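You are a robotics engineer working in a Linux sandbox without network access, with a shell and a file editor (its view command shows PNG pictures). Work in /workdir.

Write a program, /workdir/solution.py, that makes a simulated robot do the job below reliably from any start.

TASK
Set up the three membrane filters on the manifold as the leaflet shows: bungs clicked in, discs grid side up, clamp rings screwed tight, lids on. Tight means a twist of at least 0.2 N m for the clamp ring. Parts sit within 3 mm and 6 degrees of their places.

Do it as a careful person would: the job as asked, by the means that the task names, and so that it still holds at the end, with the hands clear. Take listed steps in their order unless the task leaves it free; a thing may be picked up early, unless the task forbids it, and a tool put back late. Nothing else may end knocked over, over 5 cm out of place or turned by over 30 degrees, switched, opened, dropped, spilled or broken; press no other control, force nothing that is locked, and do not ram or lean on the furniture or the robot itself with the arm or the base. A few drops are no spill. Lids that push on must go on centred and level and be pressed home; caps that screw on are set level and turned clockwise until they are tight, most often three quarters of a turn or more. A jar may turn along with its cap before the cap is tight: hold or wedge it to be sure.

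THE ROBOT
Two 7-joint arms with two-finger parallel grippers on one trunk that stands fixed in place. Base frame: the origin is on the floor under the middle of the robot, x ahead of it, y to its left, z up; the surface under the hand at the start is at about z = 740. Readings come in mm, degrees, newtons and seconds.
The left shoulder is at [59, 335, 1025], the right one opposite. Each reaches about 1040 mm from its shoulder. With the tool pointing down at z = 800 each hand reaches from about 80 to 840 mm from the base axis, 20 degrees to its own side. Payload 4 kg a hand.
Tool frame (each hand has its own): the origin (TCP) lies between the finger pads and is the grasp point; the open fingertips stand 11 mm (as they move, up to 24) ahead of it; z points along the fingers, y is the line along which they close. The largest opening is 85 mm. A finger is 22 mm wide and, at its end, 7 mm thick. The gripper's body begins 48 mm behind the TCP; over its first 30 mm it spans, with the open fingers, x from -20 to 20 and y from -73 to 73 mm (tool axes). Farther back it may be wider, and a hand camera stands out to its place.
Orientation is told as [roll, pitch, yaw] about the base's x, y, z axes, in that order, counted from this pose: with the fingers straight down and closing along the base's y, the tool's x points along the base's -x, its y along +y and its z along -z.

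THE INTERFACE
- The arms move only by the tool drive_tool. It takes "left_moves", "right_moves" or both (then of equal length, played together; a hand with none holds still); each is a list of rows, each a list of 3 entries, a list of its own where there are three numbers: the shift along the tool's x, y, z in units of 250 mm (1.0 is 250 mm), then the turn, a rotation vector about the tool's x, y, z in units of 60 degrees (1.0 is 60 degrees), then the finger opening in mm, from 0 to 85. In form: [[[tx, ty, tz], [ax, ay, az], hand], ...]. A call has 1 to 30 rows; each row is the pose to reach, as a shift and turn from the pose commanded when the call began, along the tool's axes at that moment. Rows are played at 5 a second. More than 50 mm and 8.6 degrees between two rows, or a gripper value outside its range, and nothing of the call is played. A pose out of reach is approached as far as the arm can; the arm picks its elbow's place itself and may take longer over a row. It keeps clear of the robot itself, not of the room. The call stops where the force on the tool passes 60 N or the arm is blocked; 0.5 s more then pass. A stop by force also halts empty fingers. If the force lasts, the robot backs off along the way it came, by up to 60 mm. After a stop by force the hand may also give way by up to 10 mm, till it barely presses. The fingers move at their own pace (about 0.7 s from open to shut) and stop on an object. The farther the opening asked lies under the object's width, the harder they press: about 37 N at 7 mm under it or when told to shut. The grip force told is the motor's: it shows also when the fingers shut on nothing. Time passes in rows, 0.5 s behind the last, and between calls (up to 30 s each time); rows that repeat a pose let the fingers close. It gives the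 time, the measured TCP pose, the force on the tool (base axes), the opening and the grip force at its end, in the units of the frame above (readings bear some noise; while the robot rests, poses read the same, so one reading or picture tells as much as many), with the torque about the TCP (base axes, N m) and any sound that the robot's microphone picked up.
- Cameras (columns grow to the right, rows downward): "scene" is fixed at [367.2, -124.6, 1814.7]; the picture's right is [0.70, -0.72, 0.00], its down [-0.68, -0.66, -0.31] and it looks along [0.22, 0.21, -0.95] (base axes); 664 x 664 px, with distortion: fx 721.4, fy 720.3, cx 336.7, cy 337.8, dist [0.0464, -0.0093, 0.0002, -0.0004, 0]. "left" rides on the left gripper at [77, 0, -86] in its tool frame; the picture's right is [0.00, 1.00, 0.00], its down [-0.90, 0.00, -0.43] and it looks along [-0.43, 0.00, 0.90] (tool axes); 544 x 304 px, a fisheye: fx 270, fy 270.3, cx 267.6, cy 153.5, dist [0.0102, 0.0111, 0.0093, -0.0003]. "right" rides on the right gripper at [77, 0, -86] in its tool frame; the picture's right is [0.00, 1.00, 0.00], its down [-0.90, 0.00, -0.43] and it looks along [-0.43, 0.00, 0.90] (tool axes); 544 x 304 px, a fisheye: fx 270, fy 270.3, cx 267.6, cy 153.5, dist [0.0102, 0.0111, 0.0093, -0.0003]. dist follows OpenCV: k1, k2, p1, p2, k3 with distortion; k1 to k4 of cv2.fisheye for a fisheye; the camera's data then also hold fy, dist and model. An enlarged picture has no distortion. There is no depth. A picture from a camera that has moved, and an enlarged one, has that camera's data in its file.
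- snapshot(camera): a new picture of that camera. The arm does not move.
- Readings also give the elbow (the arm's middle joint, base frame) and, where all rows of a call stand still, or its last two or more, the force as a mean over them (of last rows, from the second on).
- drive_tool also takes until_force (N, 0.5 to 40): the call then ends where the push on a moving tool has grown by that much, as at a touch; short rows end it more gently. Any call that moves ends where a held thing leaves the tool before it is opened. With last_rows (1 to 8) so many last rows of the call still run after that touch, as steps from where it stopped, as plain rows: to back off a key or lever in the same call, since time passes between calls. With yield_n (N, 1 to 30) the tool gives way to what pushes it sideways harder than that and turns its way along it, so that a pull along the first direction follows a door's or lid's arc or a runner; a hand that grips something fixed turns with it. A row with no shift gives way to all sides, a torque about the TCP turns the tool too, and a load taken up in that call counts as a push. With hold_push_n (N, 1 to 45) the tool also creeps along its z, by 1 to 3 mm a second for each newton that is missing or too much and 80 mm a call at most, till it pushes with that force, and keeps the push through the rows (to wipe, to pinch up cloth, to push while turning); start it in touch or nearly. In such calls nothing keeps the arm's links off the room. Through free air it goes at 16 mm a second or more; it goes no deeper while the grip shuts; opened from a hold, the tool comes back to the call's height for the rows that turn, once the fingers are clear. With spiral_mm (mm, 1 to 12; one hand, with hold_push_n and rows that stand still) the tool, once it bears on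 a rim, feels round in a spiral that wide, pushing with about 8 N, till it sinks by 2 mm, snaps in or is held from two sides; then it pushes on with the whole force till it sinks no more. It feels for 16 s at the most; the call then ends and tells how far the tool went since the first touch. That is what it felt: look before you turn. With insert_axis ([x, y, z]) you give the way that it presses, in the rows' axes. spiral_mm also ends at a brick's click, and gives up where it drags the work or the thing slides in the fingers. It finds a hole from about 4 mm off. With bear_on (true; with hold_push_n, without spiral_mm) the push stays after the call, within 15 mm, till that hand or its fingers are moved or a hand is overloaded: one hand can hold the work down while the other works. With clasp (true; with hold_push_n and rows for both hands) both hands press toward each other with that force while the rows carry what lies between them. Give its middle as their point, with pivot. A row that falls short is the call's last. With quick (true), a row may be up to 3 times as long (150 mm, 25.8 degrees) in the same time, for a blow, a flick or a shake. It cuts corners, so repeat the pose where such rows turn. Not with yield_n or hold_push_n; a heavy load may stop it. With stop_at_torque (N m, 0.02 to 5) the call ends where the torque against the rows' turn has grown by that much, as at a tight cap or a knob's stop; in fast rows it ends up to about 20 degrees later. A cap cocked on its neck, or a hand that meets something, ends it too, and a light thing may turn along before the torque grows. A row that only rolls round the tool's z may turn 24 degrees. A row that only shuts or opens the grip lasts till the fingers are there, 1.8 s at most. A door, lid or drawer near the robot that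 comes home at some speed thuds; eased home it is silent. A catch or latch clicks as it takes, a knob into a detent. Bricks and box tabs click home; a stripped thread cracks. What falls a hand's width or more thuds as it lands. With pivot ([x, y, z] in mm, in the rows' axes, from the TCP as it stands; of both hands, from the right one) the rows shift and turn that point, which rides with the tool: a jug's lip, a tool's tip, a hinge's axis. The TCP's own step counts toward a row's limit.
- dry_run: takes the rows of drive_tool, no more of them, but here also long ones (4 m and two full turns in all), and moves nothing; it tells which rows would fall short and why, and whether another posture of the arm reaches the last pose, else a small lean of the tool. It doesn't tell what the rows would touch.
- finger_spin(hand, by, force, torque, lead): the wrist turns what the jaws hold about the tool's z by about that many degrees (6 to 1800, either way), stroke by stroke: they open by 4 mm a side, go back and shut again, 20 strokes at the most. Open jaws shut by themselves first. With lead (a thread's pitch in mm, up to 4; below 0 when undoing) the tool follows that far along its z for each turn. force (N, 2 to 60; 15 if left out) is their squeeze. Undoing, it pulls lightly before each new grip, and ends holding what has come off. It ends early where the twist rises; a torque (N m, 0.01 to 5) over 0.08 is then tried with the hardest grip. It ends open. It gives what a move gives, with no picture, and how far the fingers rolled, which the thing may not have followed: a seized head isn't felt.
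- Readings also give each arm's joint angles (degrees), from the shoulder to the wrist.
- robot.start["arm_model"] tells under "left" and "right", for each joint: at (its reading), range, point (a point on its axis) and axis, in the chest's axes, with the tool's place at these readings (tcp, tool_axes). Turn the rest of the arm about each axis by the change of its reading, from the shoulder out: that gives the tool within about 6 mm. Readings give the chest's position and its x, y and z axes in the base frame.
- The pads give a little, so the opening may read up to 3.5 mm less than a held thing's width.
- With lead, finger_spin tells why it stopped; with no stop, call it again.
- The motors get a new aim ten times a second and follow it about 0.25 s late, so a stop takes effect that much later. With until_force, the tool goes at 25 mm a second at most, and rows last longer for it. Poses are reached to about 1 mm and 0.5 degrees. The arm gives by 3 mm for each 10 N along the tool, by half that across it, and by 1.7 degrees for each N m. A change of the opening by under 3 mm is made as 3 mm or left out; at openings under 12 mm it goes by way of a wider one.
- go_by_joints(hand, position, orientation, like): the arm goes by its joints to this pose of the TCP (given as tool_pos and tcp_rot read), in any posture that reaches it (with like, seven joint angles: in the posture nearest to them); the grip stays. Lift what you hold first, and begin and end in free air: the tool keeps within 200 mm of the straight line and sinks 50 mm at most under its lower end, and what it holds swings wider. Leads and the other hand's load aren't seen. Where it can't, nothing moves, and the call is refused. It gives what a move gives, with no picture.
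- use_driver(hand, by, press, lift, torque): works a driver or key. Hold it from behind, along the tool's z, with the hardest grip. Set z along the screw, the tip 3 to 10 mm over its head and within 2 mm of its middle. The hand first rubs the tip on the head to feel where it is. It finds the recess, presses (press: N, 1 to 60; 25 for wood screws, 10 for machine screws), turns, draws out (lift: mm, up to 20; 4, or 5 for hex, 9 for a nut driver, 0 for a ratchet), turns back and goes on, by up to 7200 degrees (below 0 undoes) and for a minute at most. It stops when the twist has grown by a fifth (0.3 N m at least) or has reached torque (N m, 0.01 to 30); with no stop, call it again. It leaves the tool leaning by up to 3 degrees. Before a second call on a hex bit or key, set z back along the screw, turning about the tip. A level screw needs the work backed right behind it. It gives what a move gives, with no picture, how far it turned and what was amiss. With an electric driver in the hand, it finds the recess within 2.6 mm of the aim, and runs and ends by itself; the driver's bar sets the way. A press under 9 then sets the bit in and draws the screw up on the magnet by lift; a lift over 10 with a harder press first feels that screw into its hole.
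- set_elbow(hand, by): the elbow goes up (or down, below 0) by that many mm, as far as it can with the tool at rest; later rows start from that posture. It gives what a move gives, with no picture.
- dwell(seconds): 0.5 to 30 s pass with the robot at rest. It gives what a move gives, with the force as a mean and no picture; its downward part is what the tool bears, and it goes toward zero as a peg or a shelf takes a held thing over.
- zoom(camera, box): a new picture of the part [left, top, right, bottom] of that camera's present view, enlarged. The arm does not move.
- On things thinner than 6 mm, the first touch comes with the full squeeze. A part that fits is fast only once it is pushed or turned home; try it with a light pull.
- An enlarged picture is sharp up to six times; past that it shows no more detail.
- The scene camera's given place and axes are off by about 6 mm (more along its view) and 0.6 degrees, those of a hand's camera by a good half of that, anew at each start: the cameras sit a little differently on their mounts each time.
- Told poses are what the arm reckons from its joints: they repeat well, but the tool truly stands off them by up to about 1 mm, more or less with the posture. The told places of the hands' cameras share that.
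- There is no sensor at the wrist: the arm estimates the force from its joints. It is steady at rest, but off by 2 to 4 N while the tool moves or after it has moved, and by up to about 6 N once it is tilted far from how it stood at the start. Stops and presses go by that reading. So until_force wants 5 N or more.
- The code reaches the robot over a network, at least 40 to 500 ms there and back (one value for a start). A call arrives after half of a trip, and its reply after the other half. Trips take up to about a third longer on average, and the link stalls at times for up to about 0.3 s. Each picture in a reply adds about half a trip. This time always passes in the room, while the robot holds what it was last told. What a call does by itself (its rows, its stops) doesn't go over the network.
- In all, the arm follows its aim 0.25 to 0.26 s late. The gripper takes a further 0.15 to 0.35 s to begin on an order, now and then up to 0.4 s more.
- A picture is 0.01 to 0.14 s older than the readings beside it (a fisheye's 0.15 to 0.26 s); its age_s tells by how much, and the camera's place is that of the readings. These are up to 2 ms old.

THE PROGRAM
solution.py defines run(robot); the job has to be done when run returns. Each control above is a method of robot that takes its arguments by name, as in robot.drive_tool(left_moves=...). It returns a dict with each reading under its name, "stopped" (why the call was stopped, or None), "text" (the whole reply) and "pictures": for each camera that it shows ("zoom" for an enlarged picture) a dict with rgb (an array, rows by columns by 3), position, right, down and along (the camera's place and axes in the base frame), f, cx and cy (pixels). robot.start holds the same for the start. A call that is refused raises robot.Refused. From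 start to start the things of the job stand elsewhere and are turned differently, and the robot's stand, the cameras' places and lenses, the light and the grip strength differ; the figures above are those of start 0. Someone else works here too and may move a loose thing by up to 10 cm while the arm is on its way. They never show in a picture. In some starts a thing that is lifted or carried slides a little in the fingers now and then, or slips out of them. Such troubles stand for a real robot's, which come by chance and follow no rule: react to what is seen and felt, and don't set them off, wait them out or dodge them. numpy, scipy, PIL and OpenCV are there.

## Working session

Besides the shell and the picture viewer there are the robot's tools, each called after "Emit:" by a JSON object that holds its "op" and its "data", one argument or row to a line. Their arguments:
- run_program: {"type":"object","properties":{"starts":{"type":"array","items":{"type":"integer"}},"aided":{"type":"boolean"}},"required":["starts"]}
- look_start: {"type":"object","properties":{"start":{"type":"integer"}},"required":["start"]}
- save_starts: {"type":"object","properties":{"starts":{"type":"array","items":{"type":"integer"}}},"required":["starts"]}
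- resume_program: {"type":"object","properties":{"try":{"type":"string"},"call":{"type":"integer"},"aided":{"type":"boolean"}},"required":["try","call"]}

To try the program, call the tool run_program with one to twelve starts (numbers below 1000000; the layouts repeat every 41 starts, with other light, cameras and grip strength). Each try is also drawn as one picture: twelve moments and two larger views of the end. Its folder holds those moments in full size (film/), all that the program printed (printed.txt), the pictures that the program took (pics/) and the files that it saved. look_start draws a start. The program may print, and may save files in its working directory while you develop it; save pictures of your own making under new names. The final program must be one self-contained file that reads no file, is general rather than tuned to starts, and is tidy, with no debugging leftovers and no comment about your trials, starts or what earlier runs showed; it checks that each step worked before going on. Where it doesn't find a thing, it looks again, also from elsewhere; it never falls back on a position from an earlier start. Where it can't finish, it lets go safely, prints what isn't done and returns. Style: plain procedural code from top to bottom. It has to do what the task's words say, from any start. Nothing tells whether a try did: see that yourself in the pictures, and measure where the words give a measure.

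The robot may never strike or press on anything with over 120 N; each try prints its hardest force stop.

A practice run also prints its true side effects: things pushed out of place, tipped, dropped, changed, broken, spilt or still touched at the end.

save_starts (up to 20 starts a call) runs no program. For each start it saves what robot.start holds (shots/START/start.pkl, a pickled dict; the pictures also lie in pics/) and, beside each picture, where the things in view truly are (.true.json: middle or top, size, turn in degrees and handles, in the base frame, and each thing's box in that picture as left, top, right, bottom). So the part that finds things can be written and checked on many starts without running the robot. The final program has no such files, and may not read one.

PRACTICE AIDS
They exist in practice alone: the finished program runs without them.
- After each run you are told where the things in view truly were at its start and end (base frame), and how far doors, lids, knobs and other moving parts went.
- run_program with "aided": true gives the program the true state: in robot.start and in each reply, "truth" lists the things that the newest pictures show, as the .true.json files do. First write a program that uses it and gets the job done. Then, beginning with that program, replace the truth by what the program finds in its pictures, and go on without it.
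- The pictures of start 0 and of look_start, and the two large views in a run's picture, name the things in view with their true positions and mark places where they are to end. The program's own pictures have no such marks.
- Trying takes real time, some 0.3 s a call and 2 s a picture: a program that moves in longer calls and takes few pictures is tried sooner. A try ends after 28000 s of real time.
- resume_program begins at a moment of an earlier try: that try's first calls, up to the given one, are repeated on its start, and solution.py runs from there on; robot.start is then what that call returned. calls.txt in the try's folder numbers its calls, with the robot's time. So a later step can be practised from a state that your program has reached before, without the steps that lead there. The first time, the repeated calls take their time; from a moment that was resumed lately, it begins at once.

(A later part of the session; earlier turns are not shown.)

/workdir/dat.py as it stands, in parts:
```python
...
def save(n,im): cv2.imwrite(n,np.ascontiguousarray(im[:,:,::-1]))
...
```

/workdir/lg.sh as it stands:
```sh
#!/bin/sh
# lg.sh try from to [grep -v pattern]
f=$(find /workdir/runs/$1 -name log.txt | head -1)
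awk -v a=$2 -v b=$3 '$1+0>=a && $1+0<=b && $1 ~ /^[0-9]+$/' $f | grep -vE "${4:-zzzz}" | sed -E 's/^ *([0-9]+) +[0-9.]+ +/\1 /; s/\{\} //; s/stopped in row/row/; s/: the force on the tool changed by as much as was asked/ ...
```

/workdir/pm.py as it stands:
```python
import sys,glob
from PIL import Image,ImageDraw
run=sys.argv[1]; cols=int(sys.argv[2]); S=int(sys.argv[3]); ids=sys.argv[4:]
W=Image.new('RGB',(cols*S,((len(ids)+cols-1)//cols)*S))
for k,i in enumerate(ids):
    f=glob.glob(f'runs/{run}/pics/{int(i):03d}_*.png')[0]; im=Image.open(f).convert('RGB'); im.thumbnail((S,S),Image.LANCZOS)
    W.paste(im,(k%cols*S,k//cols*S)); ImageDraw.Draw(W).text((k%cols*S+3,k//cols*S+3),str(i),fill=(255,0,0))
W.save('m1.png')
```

View /workdir/runs/039_start301/film.png

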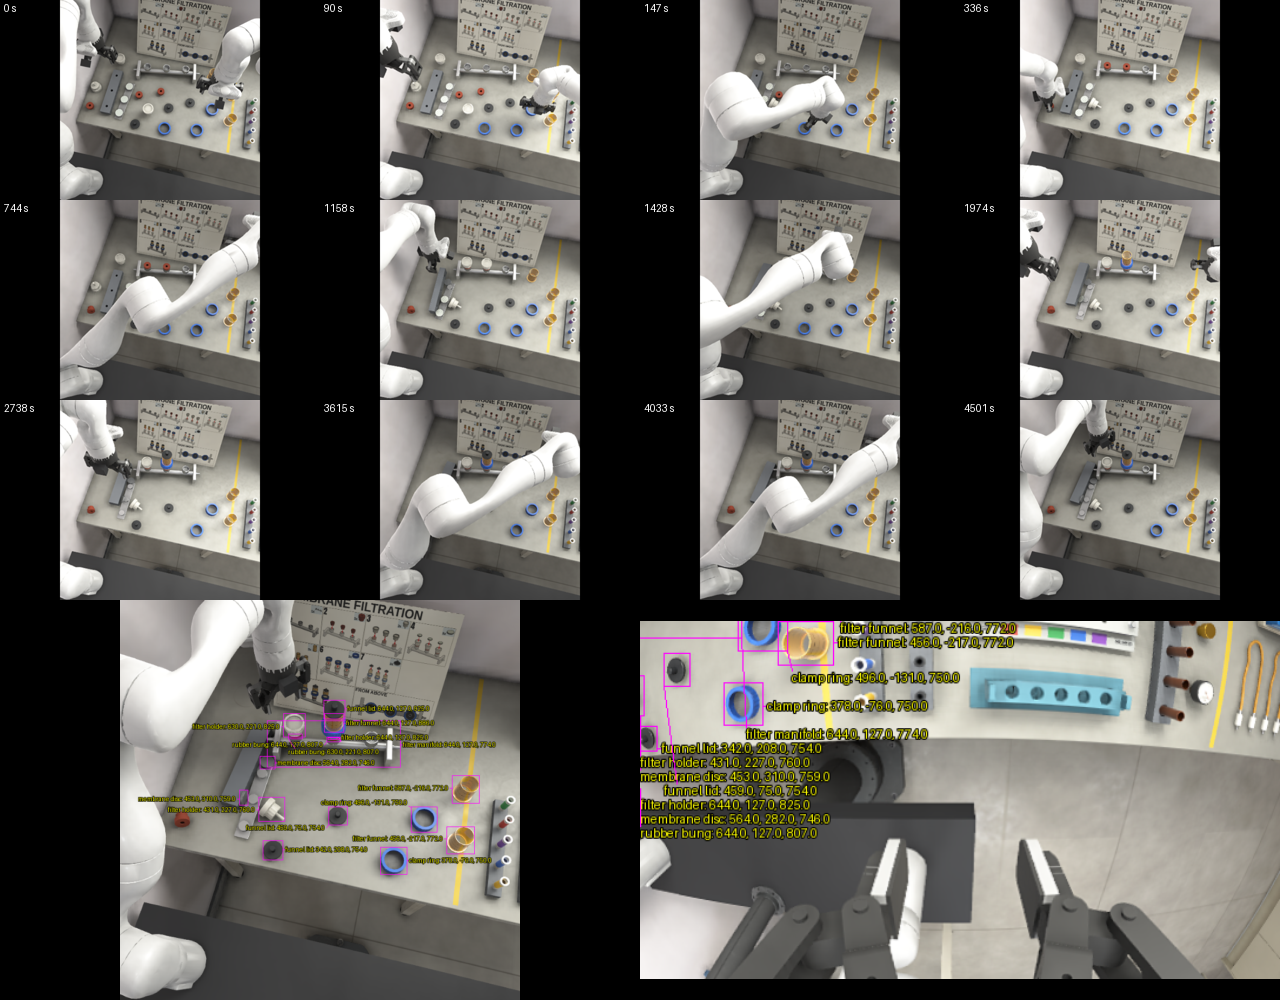

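```bash
cd /workdir; W=150 ./lg.sh 039_start301 50 196 '^[0-9]+ (< travel|> )' | head -190
```

```text
50 . g r [418.9,-276.3,1060.7] [-0.6,5.2,-146.8] F [0.9,0.9,-0.1] op 85.1 0.0 
51 . g r [340.0,-429.6,1119.3] [0.0,-0.1,179.9] F [3.2,0.2,-1.9] op 85.1 0.0 
51 < travel right [-20.0 -2.3 0.0 95.2 -0.0 87.1 19.9] = True
52 . g l [355.9,200.5,1125.7] [-8.2,11.7,-175.3] F [0.2,0.1,-1.9] op 85.1 0.1 
53 . g l [286.7,75.6,1028.7] [0.1,25.0,-180.0] F [-0.9,0.2,-1.5] op 85.1 0.0 
53 < travel left [69.1 -1.5 0.0 117.1 27.7 58.2 -82.6] = True
54 . d l [286.7,75.5,1029.3] [0.1,25.0,-179.9] F [0.6,0.8,-0.8] op 85.1 0.2 
55 < locate ring@[355.0 76.0 740.0]^[0.0 0.0] 16 1 = ring@[355.1 73.2 741.5]^[-0.7 -0.0] sh0.97 #7
56 . g l [307.7,59.5,836.3] [0.1,28.1,-160.1] F [-0.8,-0.4,-1.5] op 85.1 0.1 
57 . d l [307.0,58.7,801.1] [0.0,28.2,-160.1] F [0.3,-0.4,-1.0] op 85.1 0.1 
57 < travel left [70.8 34.4 0.0 126.6 58.0 33.6 -144.0] = True
58 . d l [306.7,59.1,801.3] [0.1,28.1,-160.1] F [0.4,0.2,-0.1] op 85.1 0.2 
59 < locate ring@[355.0 76.0 740.0]^[0.0 0.0] 16 1 = ring@[352.5 74.0 741.7]^[-1.2 -0.3] sh0.84 #8
60 . d l [306.9,59.0,871.3] [0.2,28.1,-160.1] F [-0.2,-0.3,-2.7] op 85.1 0.0 
61 . g l [397.5,104.7,857.2] [0.1,5.0,95.2] F [-0.2,-0.6,-0.9] op 85.1 0.0 
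62 . d l [398.1,105.0,821.8] [0.1,4.9,95.3] F [-0.9,0.1,-0.3] op 85.1 0.0 
62 < travel left [30.4 30.1 0.0 115.3 -7.7 32.0 61.0] = True
63 . d l [397.8,105.2,822.0] [0.0,5.0,95.3] F [-1.0,-0.5,0.0] op 85.1 0.1 
64 < locate ring@[355.0 76.0 740.0]^[0.0 0.0] 16 1 = ring@[355.1 73.9 742.1]^[0.0 0.5] sh0.80 #9
65 . g l [254.6,30.0,997.6] [-0.1,9.9,114.7] F [0.6,0.1,-0.4] op 85.1 0.1 
65 < travel left [55.4 3.4 0.0 113.6 -2.1 53.2 10.7] = True
66 . d l [254.7,30.0,997.6] [-0.1,9.9,114.7] F [0.7,0.1,-0.4] op 85.1 0.1 
67 < locate ring@[355.0 76.0 740.0]^[0.0 0.0] 16 1 = ring@[355.3 72.3 741.6]^[0.2 0.6] sh0.80 #10
68 . g l [332.1,75.9,814.0] [-0.2,0.1,179.9] F [0.6,-0.4,-1.0] op 85.1 0.0 
68 < travel left [42.8 29.5 0.0 118.7 -0.0 31.8 -42.8] = True
69 . d l [332.4,75.8,814.5] [-0.2,0.1,179.9] F [0.6,-0.4,-1.0] op 85.1 0.1 
70 < locate ring@[355.0 76.0 740.0]^[0.0 0.0] 16 1 = ring@[353.6 74.7 742.1]^[-0.5 0.2] sh0.80 #11
71 . g l [385.2,33.7,856.5] [0.2,5.1,-115.0] F [-0.1,0.5,-1.4] op 85.1 0.0 
72 . d l [384.7,33.6,822.4] [0.2,5.1,-115.0] F [0.1,-0.7,1.4] op 85.1 0.1 
72 < travel left [45.5 35.3 0.0 103.8 6.9 42.8 -115.6] = True
73 . d l [384.6,33.9,822.5] [0.2,5.1,-115.0] F [0.1,-0.8,1.5] op 85.1 0.0 
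74 < locate ring@[355.0 76.0 740.0]^[0.0 0.0] 16 1 = ring@[352.5 73.5 741.7]^[-0.4 -0.1] sh0.81 #12
75 . g l [254.9,121.9,997.6] [0.2,9.8,-115.2] F [-0.3,-0.4,-0.6] op 85.1 0.0 
75 < travel left [55.9 4.0 0.0 112.9 9.2 68.6 -124.6] = True
76 . d l [255.1,121.9,997.3] [0.0,9.9,-115.2] F [-0.2,-0.2,-0.4] op 85.1 0.0 
77 < locate ring@[355.0 76.0 740.0]^[0.0 0.0] 16 1 = ring@[353.6 74.3 742.8]^[-0.4 -0.2] sh0.64 #13
77 < solve_mount left ring@[355.0 76.0 740.0]^[0.0 0.0] (({},[1.3 -38.4 378.8]),({},[1.5 -13.6 153.5]),({},[45.0 -14.4 158.1]),({},[-108.7 -34.1 338.3
77 < calibrate = True
77 > survey_room 
78 . g r [340.1,-429.5,1119.5] [0.0,-0.1,179.9] F [2.3,2.0,-1.7] op 85.1 0.1 
78 < travel right [-20.0 -2.3 0.0 95.2 -0.0 87.1 19.9] = True
79 . g l [399.6,320.0,1040.5] [-0.1,0.0,-180.0] F [0.6,0.2,-0.2] op 85.1 0.0 
79 < travel left [1.5 5.5 0.0 101.9 -0.0 72.6 -1.5] = True
81 . g l [399.5,109.6,1039.8] [-0.1,0.0,180.0] F [0.8,-0.1,-1.2] op 85.1 0.1 
81 < travel left [32.8 14.1 0.0 91.4 -0.0 74.6 -32.8] = True
83 . g l [399.2,-100.1,1040.1] [-0.1,0.0,-180.0] F [0.0,0.3,0.3] op 85.1 0.1 
83 < travel left [51.6 34.0 0.0 60.5 0.0 85.6 -51.6] = True
85 . g l [449.8,-99.8,1040.0] [0.0,21.9,-179.9] F [-1.4,-1.0,-0.7] op 85.1 0.1 
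85 < travel left [57.4 28.8 0.0 73.4 20.1 66.8 -63.6] = True
87 . g l [449.5,110.1,1040.0] [0.1,21.9,-179.9] F [-0.8,-0.8,-0.7] op 85.1 0.0 
87 < travel left [38.6 8.1 0.0 103.3 17.2 52.4 -47.2] = True
89 . g l [449.7,320.1,1040.2] [0.1,21.8,180.0] F [-0.7,0.1,-1.6] op 85.1 0.1 
89 < travel left [1.9 -2.3 0.0 114.4 1.0 45.9 -2.5] = True
91 . g l [600.3,320.1,1040.3] [-0.1,31.8,179.8] F [-0.8,0.1,-1.8] op 85.1 0.0 
91 < travel left [1.4 12.6 0.0 102.5 1.3 33.0 -2.3] = True
93 . g l [599.7,109.7,1039.3] [-0.1,32.1,180.0] F [-1.0,0.5,-1.4] op 85.1 0.1 
93 < travel left [30.2 20.1 0.0 91.9 23.4 42.1 -44.1] = True
95 . g l [600.4,-100.5,1039.6] [-0.1,31.9,179.6] F [-0.4,0.4,-1.2] op 85.1 0.2 
95 < travel left [48.7 38.4 0.0 61.1 27.1 61.0 -58.0] = True
96 < find_manifold list9 = True
96 < find_parts list9 () = None 
96 < find_room list9 = None [500.0 699.0 1000.0] [1136.0 0.0 1000.0] [894.7 106.0 825.5] [796.0 -663.0 740.0] [885.9 -693.0 830.2]
96 < survey_room = True
96 > add_part bung stack[631.1 223.8 0.0]
96 > fetch bung stack[631.1 223.8 0.0]
96 > is_there bung@[535.0 130.0 740.0]^[0.0 0.0]
96 < is_there = True
96 > pick_up bung@[535.0 130.0 740.0]^[0.0 0.0] stack[631.1 223.8 0.0]
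96 > reach_for bung@[535.0 130.0 740.0]^[0.0 0.0] stack[631.1 223.8 0.0]
96 < plan_grasp bung@[535.0 130.0 740.0]^[0.0 0.0] stack[631.1 223.8 0.0] (left,right) = (left,0,0,[22.7 39.0 0.0 88.0 -0.0 53.0 7.3])
97 . g r [340.8,-429.0,1119.7] [0.0,-0.1,179.9] F [2.6,1.8,-1.4] op 85.1 0.1 
97 < travel right [-20.0 -2.3 0.0 95.2 -0.0 87.1 19.9] = True
98 . d l [599.6,-100.0,1039.9] [-0.1,31.8,-179.9] F [-1.2,0.2,-2.0] op 48.4 0.0 
99 . g l [534.8,130.1,853.2] [-0.1,0.0,150.0] F [0.1,-0.9,-0.2] op 48.4 0.1 
99 < travel left [22.7 39.0 0.0 88.0 -0.0 53.0 7.3] = True
100 . d l [535.0,130.1,853.5] [-0.2,0.1,150.0] F [0.2,-0.7,-0.2] op 48.4 0.0 
101 < locate bung@[535.0 130.0 740.0]^[0.0 0.0] 14 1 = bung@[531.7 130.9 739.8]^[0.1 -0.1] sh0.82 #14
102 . d l [531.9,130.4,795.2] [-0.1,-0.2,150.0] F [-1.5,0.0,0.1] op 48.4 0.1 
103 . d l [532.0,130.4,795.7] [-0.1,-0.1,150.0] F [-1.4,0.1,-0.2] op 48.4 0.0 
104 < locate bung@[531.7 130.9 739.8]^[0.1 -0.1] sh0.82 6 1 = bung@[531.9 131.2 740.0]^[0.0 -0.1] sh0.75 #15
105 . d l [531.7,131.4,795.6] [-0.1,-0.1,150.0] F [-0.7,0.2,-0.7] op 48.4 0.1 
105 < reach_for = (left,0,0)
106 . d l [531.8,131.2,783.3] [-0.1,-0.1,150.0] F [-0.8,-0.2,-0.2] op 48.4 0.1 
107 . d l [531.6,131.4,780.2] [-0.1,-0.1,150.0] F [-0.4,-0.5,0.0] op 48.4 0.0 
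107 < feel_along left [531.9 131.1 779.9] [-0.0 -0.0 -1.0] (4,0) 8 = 0.30
108 . d l [531.7,131.2,780.7] [-0.1,-0.1,150.0] F [-0.8,0.0,3.0] op 31.7 14.4 
108 < close_on left bung@[531.9 131.2 740.0]^[0.0 -0.1] sh0.75 0 = True
109 . d l [531.5,131.7,855.4] [-0.1,-0.1,150.0] F [0.5,0.2,-1.6] op 31.7 14.3 
109 < pick_up = (left,0)
109 > deliver left stack[631.1 223.8 0.0]
110 . g l [613.5,228.8,911.9] [0.1,-0.1,164.9] F [0.2,-0.5,-2.0] op 31.7 15.0 
111 . d l [613.9,228.4,877.1] [0.0,-0.1,164.8] F [0.0,0.4,-1.3] op 31.7 15.0 
111 < travel left [10.3 42.8 0.0 75.3 -0.0 62.0 4.7] = True
112 . d l [613.6,228.5,876.9] [0.0,-0.1,164.8] F [-0.1,0.5,-1.4] op 31.7 14.5 
113 < locate bung@[614.0 228.4 836.4]^[0.1 -0.0] 5 4 = bung@[612.4 229.0 834.8]^[0.7 -0.1] sh0.54 #16
113 < locate bung@[614.0 228.4 836.4]^[0.1 -0.0] 14 30 ([-0.3 -1.0 -0.0]) = bung@[612.3 229.1 834.7]^[0.7 -0.1] sh0.54 #17
113 < measure_load left = 0.68
114 < locate socket@[631.1 223.8 788.0]^[0.0 0.0] 8 0.50 = socket@[630.6 221.3 788.0]^[-0.0 -0.0] sh0.64 #18
114 < measure_stack left socket stack[630.5 221.3 0.0] = True
115 . d l [630.3,221.8,865.7] [-0.2,0.3,164.8] F [0.1,-0.1,-0.9] op 31.7 14.7 
115 > wriggle_in left [629.8 221.3 833.9] 14.00
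116 . d l [629.5,221.7,851.5] [-0.2,0.3,164.8] F [1.0,0.6,-1.4] op 31.7 14.0 
116 < feel_along left [629.8 221.3 850.9] [-0.0 -0.0 -1.0] (0) 6 = 0.57
117 . d l [629.8,221.6,840.5] [0.0,0.6,164.8] F [0.1,-0.3,-0.8] op 33.7 24.0 
118 . d l [630.6,221.3,835.8] [0.0,0.7,164.7] F [-0.7,-0.2,-0.3] op 34.1 30.7 TOUCH
119 . d l [630.3,221.2,835.8] [0.0,0.7,164.7] F [0.1,0.7,-0.1] op 34.1 30.1 TOUCH
119 < feel_along left [629.8 221.3 833.9] [-0.0 -0.0 -1.0] (-4) 6 = 1.87
119 < wriggle_in = True
120 . d l [630.3,221.2,835.8] [0.0,0.7,164.7] F [0.3,0.3,-0.6] op 44.0 0.1 
121 . d l [629.5,221.3,867.4] [0.0,0.7,164.7] F [0.9,0.3,-1.3] op 44.0 0.1 
121 < deliver = True
121 < fetch = left
121 > sits_right left bung stack[630.5 221.3 0.0]
122 . d l [629.5,221.4,867.0] [0.0,0.7,164.7] F [0.9,0.3,-1.5] op 70.0 0.1 
123 . d l [629.5,221.3,867.1] [0.0,0.7,164.7] F [1.0,0.3,-1.5] op 70.0 0.1 
124 < locate bung@[630.5 221.3 794.0]^[0.0 0.0] 4 2 () = bung@[630.9 220.9 795.3]^[-0.1 -0.1] sh0.77 #19
124 < sits_right = True
124 < add_part = None
124 > click_in stack[630.5 221.3 0.0]
124 > hover stack[630.5 221.3 0.0] 0 820.00
125 . g r [340.8,-429.1,1119.7] [0.0,-0.1,179.9] F [2.7,1.0,-1.3] op 85.1 0.1 
125 < travel right [-20.0 -2.3 0.0 95.2 -0.0 87.1 19.9] = True
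126 . d l [629.5,221.4,867.0] [0.0,0.7,164.7] F [0.9,0.3,-1.3] op 0.0 61.2 
127 . g l [630.0,221.4,873.9] [-0.2,0.0,164.7] F [-0.1,-0.2,-0.1] op 0.0 61.6 
127 < travel left [10.7 45.2 0.0 70.8 -0.0 64.0 4.3] = True
127 < hover = (left,[630.5 221.3 844.3],M)
128 . d l [630.8,221.1,856.8] [-0.2,0.0,164.7] F [-0.2,-0.2,-0.1] op 0.0 62.0 
129 . d l [630.7,221.2,849.5] [-0.2,0.0,164.7] F [-0.2,0.3,-0.4] op 0.0 62.3 
130 . d l [630.6,220.9,845.4] [-0.2,0.0,164.7] F [0.1,0.0,0.8] op 0.0 61.6 TOUCH
131 . d l [630.6,220.8,845.4] [-0.2,0.0,164.7] F [0.4,-0.2,0.9] op 0.0 61.4 TOUCH
131 < feel_along left [630.5 221.3 844.3] [-0.0 -0.0 -1.0] (5,-5) 6 = 1.12
132 . d l [630.9,220.9,845.3] [-0.1,0.2,165.0] F [-3.7,0.5,11.0] op 0.0 66.4 
133 . d l [630.9,220.9,845.2] [-0.1,0.2,165.1] F [-7.4,1.4,21.4] op 0.0 67.3 
134 . d l [630.9,220.9,845.1] [-0.2,0.2,165.2] F [-11.5,3.3,32.1] op 0.0 66.5 
135 . d l [630.9,220.9,845.0] [-0.2,0.3,165.2] F [-14.5,3.8,39.9] op 0.0 66.7 
136 . d l [630.3,221.0,844.3] [-0.1,0.3,165.1] F [-15.7,2.9,43.2] op 0.0 66.5 heard: snap 
137 . d l [630.3,221.5,870.4] [-0.1,0.2,165.1] F [0.4,-0.4,-0.1] op 0.0 61.4 
137 < click_in = True
137 > add_part bung stack[646.0 130.0 0.0]
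137 > fetch bung stack[646.0 130.0 0.0]
137 > is_there bung@[493.0 232.0 740.0]^[0.0 0.0]
137 < is_there = True
137 > pick_up bung@[493.0 232.0 740.0]^[0.0 0.0] stack[646.0 130.0 0.0]
137 > reach_for bung@[493.0 232.0 740.0]^[0.0 0.0] stack[646.0 130.0 0.0]
137 < plan_grasp bung@[493.0 232.0 740.0]^[0.0 0.0] stack[646.0 130.0 0.0] (left,right) = (left,0,0,[12.6 31.6 0.0 103.0 -0.0 45.4 -12.6])
138 . g r [340.8,-429.2,1119.7] [0.0,-0.1,179.9] F [2.5,0.6,-1.6] op 85.1 0.0 
138 < travel right [-20.0 -2.3 0.0 95.2 -0.0 87.1 19.9] = True
139 . d l [630.4,221.4,870.2] [-0.1,0.1,165.1] F [0.4,-0.3,0.1] op 48.0 0.0 
140 . g l [493.0,232.1,889.2] [0.1,0.3,179.9] F [0.3,-0.1,0.0] op 48.0 0.0 
141 . d l [493.2,232.0,852.8] [0.1,0.1,179.9] F [-0.4,-0.5,-0.9] op 48.0 0.2 
141 < travel left [12.6 31.6 0.0 103.0 -0.0 45.4 -12.6] = True
142 . d l [492.9,232.1,853.4] [0.1,0.2,179.8] F [0.1,0.3,0.1] op 48.0 0.0 
143 < locate bung@[493.0 232.0 740.0]^[0.0 0.0] 14 1 = bung@[490.8 232.0 739.7]^[0.3 -0.0] sh0.84 #20
144 . d l [491.2,232.1,795.6] [0.0,-0.2,179.9] F [0.0,0.6,-0.4] op 48.0 0.1 
145 . d l [491.1,231.9,795.5] [0.0,-0.2,179.9] F [0.0,0.6,-0.4] op 48.0 0.0 
146 < locate bung@[490.8 232.0 739.7]^[0.3 -0.0] sh0.84 6 1 = bung@[490.8 232.1 739.8]^[0.2 -0.1] sh0.70 #21
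147 . d l [491.1,231.9,795.6] [0.0,-0.2,179.9] F [-0.1,0.6,-0.3] op 48.0 0.1 
147 < reach_for = (left,0,0)
148 . d l [490.9,231.8,783.7] [0.0,-0.2,179.9] F [-0.7,0.0,-0.9] op 48.0 0.0 
149 . d l [490.8,232.0,779.7] [0.0,-0.2,179.9] F [0.5,0.5,-0.6] op 48.0 0.3 
149 < feel_along left [491.0 232.0 779.7] [-0.0 -0.0 -1.0] (4,0) 8 = 0.02
150 . d l [490.7,232.0,780.0] [0.0,-0.2,179.9] F [0.6,0.4,-0.1] op 32.3 12.0 
150 < close_on left bung@[490.8 232.1 739.8]^[0.2 -0.1] sh0.70 0 = True
151 . d l [490.1,232.1,855.6] [0.0,-0.1,179.9] F [-0.7,0.0,-1.7] op 32.3 12.1 
151 < pick_up = (left,0)
151 > deliver left stack[646.0 130.0 0.0]
152 . g l [628.1,134.4,910.4] [0.1,0.0,165.1] F [-0.6,0.3,-1.9] op 32.3 12.1 
153 . d l [628.3,135.1,875.2] [0.1,0.0,165.1] F [0.3,-0.2,-0.5] op 32.3 12.2 
153 < travel left [18.8 47.7 0.0 65.2 -0.1 67.1 -3.8] = True
154 . d l [628.4,134.8,875.9] [0.1,0.1,165.1] F [0.4,-0.2,-0.3] op 32.3 11.9 
155 < locate bung@[628.6 135.0 835.0]^[0.0 0.0] 5 4 = bung@[627.3 135.0 834.1]^[0.6 0.2] sh0.66 #22
155 < locate bung@[628.6 135.0 835.0]^[0.0 0.0] 14 30 ([-0.3 -1.0 0.0]) = bung@[627.3 135.0 834.1]^[0.6 0.2] sh0.66 #23
155 < measure_load left = 0.63
156 < locate socket@[646.0 130.0 788.0]^[0.0 0.0] 8 0.50 = socket@[644.0 127.1 788.0]^[0.0 -0.0] sh0.64 #24
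156 < measure_stack left socket stack[644.0 127.1 0.0] = True
157 . d l [643.8,127.3,866.5] [-0.2,0.4,165.1] F [0.0,0.5,0.4] op 32.3 11.5 
157 > wriggle_in left [643.7 127.1 834.3] 14.00
158 . d l [643.7,127.4,851.2] [-0.1,0.6,165.1] F [-0.6,0.0,-0.6] op 34.8 33.6 
158 < feel_along left [643.7 127.1 851.3] [-0.0 -0.0 -1.0] (0) 6 = -0.12
159 . d l [643.1,127.2,841.1] [-0.1,0.6,165.2] F [0.4,0.5,-0.4] op 34.8 33.1 
160 . d l [643.7,127.1,835.3] [-0.2,0.6,165.1] F [0.2,0.9,0.2] op 34.8 33.5 TOUCH
161 . d l [643.7,127.0,835.3] [-0.2,0.6,165.1] F [-0.3,0.4,0.0] op 34.8 33.1 TOUCH
161 < feel_along left [643.7 127.1 834.3] [-0.0 -0.0 -1.0] (-4) 6 = 0.98
161 < wriggle_in = True
162 . d l [643.7,127.0,835.2] [-0.2,0.6,165.1] F [-0.1,0.3,-0.8] op 45.5 0.1 
163 . d l [643.7,126.9,867.7] [-0.2,0.6,165.1] F [1.2,0.5,-1.3] op 45.5 0.0 
163 < deliver = True
163 < fetch = left
163 > sits_right left bung stack[644.0 127.1 0.0]
164 . d l [643.7,126.9,867.3] [-0.2,0.6,165.1] F [1.3,0.7,-0.8] op 70.4 0.0 
```

```bash
cd /workdir; W=150 ./lg.sh 039_start301 175 235 '^[0-9]+ (< travel|> |\. g l \[(36|41|56))' | head -90; grep -nE '^ *(178|180|182|193|196) ' runs/039_start301/calls.txt | cut -c1-120; python3 - <<'E'
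from PIL import Image
import glob
fs=sorted(glob.glob('/workdir/runs/039_start301/film/*.png'))
ims=[Image.open(fs[i]).convert('RGB').crop((120,0,520,400)) for i in (1,3,4,6)]
W=Image.new('RGB',(1328,1328))
for k,im in enumerate(ims): W.paste(im.resize((664,664),Image.LANCZOS),(k%2*664,k//2*664))
W.save('/workdir/m1.png')
E
```

```text
175 . d l [644.5,127.4,845.2] [0.0,0.4,165.2] F [-5.4,2.3,19.4] op 0.0 66.7 
176 . d l [644.5,127.4,845.1] [0.0,0.5,165.2] F [-9.0,3.6,28.9] op 0.0 66.9 
177 . d l [644.0,127.6,844.2] [0.0,0.4,165.2] F [-12.3,5.5,35.6] op 0.0 66.6 heard: snap 
178 . d l [643.8,127.4,873.2] [0.1,0.2,165.1] F [-0.3,0.7,-2.2] op 0.0 61.4 
178 < click_in = True
178 > add_part bung stack[660.9 36.2 0.0]
178 > fetch bung stack[660.9 36.2 0.0]
178 > is_there bung@[385.0 448.0 740.0]^[0.0 0.0]
178 < is_there = True
178 > pick_up bung@[385.0 448.0 740.0]^[0.0 0.0] stack[660.9 36.2 0.0]
178 > reach_for bung@[385.0 448.0 740.0]^[0.0 0.0] stack[660.9 36.2 0.0]
178 < plan_grasp bung@[385.0 448.0 740.0]^[0.0 0.0] stack[660.9 36.2 0.0] (left,right) = (left,0,-14,[-8.4 24.9 0.0 118.1 18.9 43.9 54.0])
179 . g r [340.7,-429.1,1120.0] [0.0,-0.1,179.9] F [3.0,0.2,-2.1] op 85.1 0.1 
179 < travel right [-20.0 -2.3 0.0 95.2 -0.0 87.1 19.9] = True
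180 . d l [643.8,127.3,873.0] [0.1,0.1,165.1] F [-0.5,0.9,-2.2] op 48.0 0.1 
181 . g l [552.1,322.9,887.0] [-4.9,-6.2,144.2] F [-0.2,-0.4,-0.4] op 48.0 0.0 
182 . g l [385.0,447.3,890.4] [0.0,-13.9,120.0] F [0.3,0.3,-0.5] op 48.0 0.1 
183 . d l [384.8,447.3,855.5] [0.1,-14.0,120.0] F [0.6,0.9,-0.1] op 48.0 0.2 
183 < travel left [-8.4 24.9 0.0 118.1 18.9 43.9 54.0] = True
184 . d l [384.8,447.4,855.4] [0.0,-14.0,120.0] F [0.7,0.8,-0.1] op 48.0 0.0 
185 < locate bung@[385.0 448.0 740.0]^[0.0 0.0] 14 1 = bung@[384.6 449.9 739.7]^[-0.1 -0.1] sh0.76 #26
186 . d l [384.7,449.6,797.5] [0.1,-14.0,120.0] F [-0.3,0.4,-0.1] op 48.0 0.0 
187 . d l [384.7,449.7,797.4] [0.0,-14.0,120.0] F [-0.3,0.4,-0.5] op 48.0 0.1 
188 < locate bung@[384.6 449.9 739.7]^[-0.1 -0.1] sh0.76 6 1 = bung@[384.6 449.6 739.7]^[-0.2 -0.2] sh0.70 #27
189 . d l [384.7,449.7,797.4] [0.0,-14.0,120.0] F [-0.2,0.5,-0.5] op 48.0 0.1 
189 < reach_for = (left,0,-14)
190 . d l [384.0,449.6,786.0] [0.1,-14.0,120.0] F [-0.8,0.7,-0.3] op 48.0 0.1 
191 . d l [384.5,449.5,781.6] [0.0,-14.0,120.0] F [-0.5,0.6,0.1] op 48.0 0.0 
191 < feel_along left [384.6 449.3 781.6] [-0.0 -0.0 -1.0] (4,0) 8 = 0.03
192 . d l [384.4,449.5,781.6] [0.0,-14.0,120.0] F [-0.8,0.6,0.3] op 31.7 11.4 
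192 < close_on left bung@[384.6 449.6 739.7]^[-0.2 -0.2] sh0.70 0 = True
193 . d l [384.7,449.3,856.7] [0.0,-13.9,120.0] F [-0.3,0.4,-0.9] op 31.7 10.6 
193 < pick_up = (left,0)
193 heard FORCED DROP bung
194 . d l [384.8,449.3,856.6] [0.0,-14.0,120.0] F [-0.1,0.3,-0.5] op 42.5 0.0 
195 . d l [384.8,449.3,856.6] [0.0,-14.0,120.0] F [-0.1,0.3,-0.5] op 30.4 0.0 
195 > put_back left
196 . d l [384.8,449.3,856.6] [0.0,-14.0,120.0] F [-0.2,0.3,-0.5] op 40.5 0.1 
196 < put_back = None
196 < fetch = None
196 > survey 
197 . g r [340.7,-429.1,1120.0] [0.0,-0.1,179.9] F [3.0,-0.6,-1.6] op 85.1 0.1 
197 < travel right [-20.0 -2.3 0.0 95.2 -0.0 87.1 19.9] = True
198 . d l [384.8,449.3,856.6] [0.0,-14.0,120.0] F [-0.2,0.5,-0.5] op 85.1 0.0 
199 . g l [365.0,229.7,1054.7] [0.2,0.1,-179.9] F [0.0,-0.1,-1.2] op 85.1 0.2 
199 < travel left [18.0 2.4 0.0 102.5 -0.0 75.1 -18.0] = True
201 . g l [364.9,19.2,1055.4] [0.1,0.1,-180.0] F [0.5,1.2,-1.0] op 85.1 0.1 
201 < travel left [45.3 17.6 0.0 83.7 0.0 78.7 -45.3] = True
203 . g l [365.2,-190.1,1054.5] [0.0,0.0,-179.9] F [-0.1,0.0,-0.7] op 85.1 0.0 
203 < travel left [59.5 43.7 0.0 39.8 0.0 96.5 -59.5] = True
205 . g l [414.8,-190.0,1055.1] [0.2,22.0,-179.9] F [-0.4,0.0,-1.0] op 85.1 0.0 
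205 < travel left [65.2 37.9 0.0 54.8 20.3 78.4 -67.8] = True
207 . g l [415.3,20.3,1055.1] [0.3,22.1,-179.8] F [0.0,0.1,-0.5] op 85.1 0.1 
207 < travel left [52.2 12.6 0.0 94.7 19.9 60.3 -60.3] = True
209 . g l [414.8,229.9,1055.3] [-0.1,22.2,179.8] F [0.3,-0.3,-1.0] op 85.1 0.0 
209 < travel left [22.5 -5.2 0.0 114.1 10.6 51.1 -27.7] = True
211 . g l [565.4,230.0,1054.9] [0.1,31.6,-179.8] F [-1.2,0.1,-2.6] op 85.1 0.1 
211 < travel left [16.2 9.1 0.0 104.0 14.2 36.9 -25.3] = True
213 . g l [564.8,20.0,1054.9] [-0.3,32.1,179.7] F [-0.2,0.5,-1.1] op 85.1 0.1 
213 < travel left [42.2 22.6 0.0 85.1 27.3 50.7 -55.6] = True
215 . g l [565.2,-189.9,1054.3] [-0.3,32.1,179.7] F [0.3,-0.3,-1.5] op 85.1 0.1 
215 < travel left [56.7 47.0 0.0 41.9 27.4 74.0 -60.3] = True
216 < find_manifold list9 = True
216 < find_parts list9 list9 = None 
216 < survey = None
216 > review stack[657.6 32.7 0.0]
216 > hover stack[657.6 32.7 0.0] 70 830.00
217 . g r [340.7,-429.1,1120.0] [0.0,-0.1,179.9] F [2.7,-0.9,-1.0] op 85.1 0.1 
217 < travel right [-20.0 -2.3 0.0 95.2 -0.0 87.1 19.9] = True
218 . d l [565.3,-189.5,1054.8] [-0.2,32.1,179.7] F [0.0,-0.1,-1.6] op 70.4 0.1 
219 . g l [657.5,32.6,876.9] [0.1,0.0,179.9] F [-0.3,-0.1,-0.1] op 70.4 0.1 
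219 < travel left [26.4 58.5 0.0 42.2 0.0 79.2 -26.4] = True
219 < hover = (left,[657.6 32.7 846.3],M)
219 > sits_right left bung stack[657.6 32.7 0.0]
220 . d l [657.4,32.4,876.8] [0.0,0.0,179.9] F [-0.5,0.0,0.0] op 70.4 0.0 
221 < locate bung@[657.6 32.7 794.0]^[0.0 0.0] 4 2 () = None #28
221 < locate bung@[657.6 32.7 794.0]^[0.0 0.0] 14 30 ([1.0 0.0 0.0],[0.7 0.7 0.0],[0.0 1.0 0.0],[-0.7 0.7 0.0]) = bung@[645.7 28.3 772.8]^[8.9 10.5] s
222 . d l [643.4,18.6,901.6] [0.1,0.0,179.9] F [-0.1,-0.7,0.0] op 70.4 0.1 
222 < step_aside left = None
223 . d l [643.6,18.9,901.3] [0.0,0.0,179.9] F [0.2,-0.6,-0.3] op 70.4 0.1 
224 < locate bung@[657.6 32.7 794.0]^[0.0 0.0] 4 2 () = None #30
224 < locate bung@[657.6 32.7 794.0]^[0.0 0.0] 14 30 ([1.0 0.0 0.0],[0.7 0.7 0.0],[0.0 1.0 0.0],[-0.7 0.7 0.0]) = bung@[656.1 33.7 779.8]^[0.8 -1.8] s
224 < sits_right = False
225 . d l [643.6,19.0,901.3] [0.0,0.0,179.9] F [0.0,-0.6,-0.2] op 70.4 0.0 
226 < locate socket@[657.6 32.7 788.0]^[0.0 0.0] 8 0.50 = socket@[657.2 32.9 788.0]^[-0.1 -0.0] sh0.64 #32
226 < measure_stack left socket stack[657.2 32.9 0.0] = True
226 < review = None
226 > fetch bung stack[657.2 32.9 0.0]
226 > is_there bung@[367.0 439.0 766.0]^[0.0 0.0]v
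227 . g r [340.8,-429.1,1120.0] [0.0,-0.1,179.9] F [2.5,-0.2,-0.8] op 85.1 0.1 
178:178 320.8 s drive_tool
180:180 324.1 s drive_tool
182:182 329.0 s go_by_joints
193:193 340.7 s drive_tool
196:196 344.6 s drive_tool
```

View /workdir/m1.png

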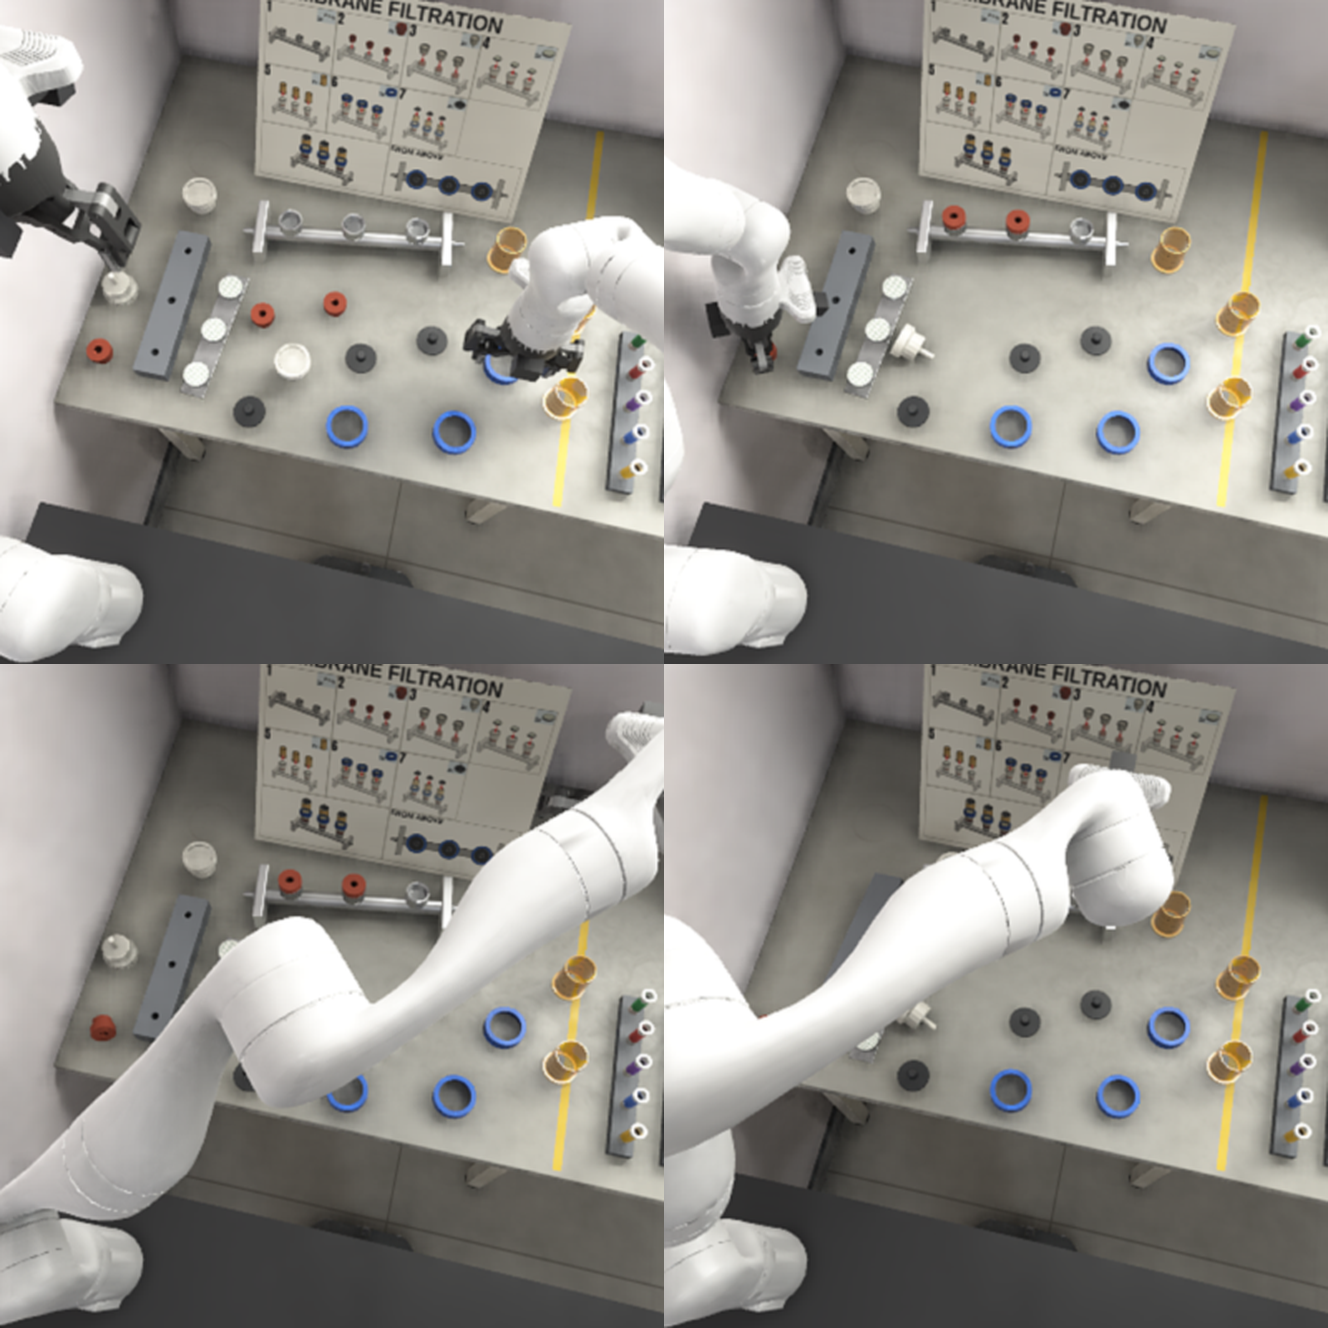

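```bash
cd /workdir; ls runs/039_start301/pics/*.png | xargs -n1 basename | sort -n | head -130 | tr '\n' ' '; grep -nE 'heard|thud' runs/039_start301/*/log.txt runs/039_start301/log.txt 2>/dev/null | head -5 | cut -c1-200
```

```text
000_left.png 000_right.png 000_scene.png 007_left.png 009_left.png 012_left.png 014_left.png 016_left.png 019_left.png 022_left.png 024_left.png 027_left.png 035_zoom.png 040_zoom.png 046_zoom.png 050_zoom.png 054_zoom.png 059_zoom.png 063_zoom.png 071_zoom.png 076_zoom.png 082_zoom.png 085_zoom.png 089_zoom.png 094_zoom.png 097_zoom.png 101_left.png 103_left.png 105_left.png 107_left.png 110_left.png 112_left.png 114_left.png 116_left.png 119_left.png 125_zoom.png 128_zoom.png 138_zoom.png 139_zoom.png 150_zoom.png 171_zoom.png 174_zoom.png 184_zoom.png 185_zoom.png 196_zoom.png 216_zoom.png 219_zoom.png 232_left.png 235_left.png 237_left.png 239_left.png 241_left.png 243_left.png 245_left.png 247_left.png 250_left.png 256_zoom.png 259_zoom.png 261_zoom.png 266_zoom.png 273_left.png 275_left.png 277_left.png 279_left.png 281_left.png 283_left.png 286_left.png 288_left.png 290_left.png 296_zoom.png 299_zoom.png 301_zoom.png 305_zoom.png 311_left.png 313_left.png 315_left.png 317_left.png 319_left.png 321_left.png 323_left.png 325_left.png 327_left.png 333_zoom.png 336_zoom.png 338_zoom.png 342_zoom.png 349_left.png 351_left.png 353_left.png 355_left.png 357_left.png 359_left.png 361_left.png 363_left.png 365_left.png 371_zoom.png 374_zoom.png 376_zoom.png 381_zoom.png 386_left.png 388_left.png 391_left.png 393_left.png 395_left.png 397_left.png 399_left.png 401_left.png 403_left.png 409_zoom.png 412_zoom.png 414_zoom.png 418_zoom.png 423_left.png 425_left.png 427_left.png 429_left.png 431_left.png 434_left.png 436_left.png 438_left.png 440_left.png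 446_zoom.png 449_zoom.png 451_zoom.png 456_zoom.png 459_zoom.png 468_zoom.png 469_zoom.png 478_zoom.png 485_zoom.png runs/039_start301/log.txt:205: 136  264.7  . d l [630.3, 221.0, 844.3] [-0.1, 0.3, 165.1] F [-15.7, 2.9, 43.2] op 0.0 66.5 q3 -0.5 heard: snap 
runs/039_start301/log.txt:280: 177  317.8  . d l [644.0, 127.6, 844.2] [0.0, 0.4, 165.2] F [-12.3, 5.5, 35.6] op 0.0 66.6 q3 -0.6 heard: snap 
runs/039_start301/log.txt:311: 193  340.7   heard FORCED DROP bung
runs/039_start301/log.txt:907: 502  982.2   heard FORCED DROP disc
runs/039_start301/log.txt:1589: 841 1625.2   heard FORCED DROP disc
```

```bash
cd /workdir; python3 pm.py 039_start301 2 544 007 009 101 103 110 232; python3 -c "
from PIL import Image
im=Image.open('m1.png'); W=Image.new('RGB',(1088,912))
for r in range(3): W.paste(im.crop((0,r*544,1088,r*544+304)),(0,r*304))
W.save('m1.png')"
```

```text
(no output)
```

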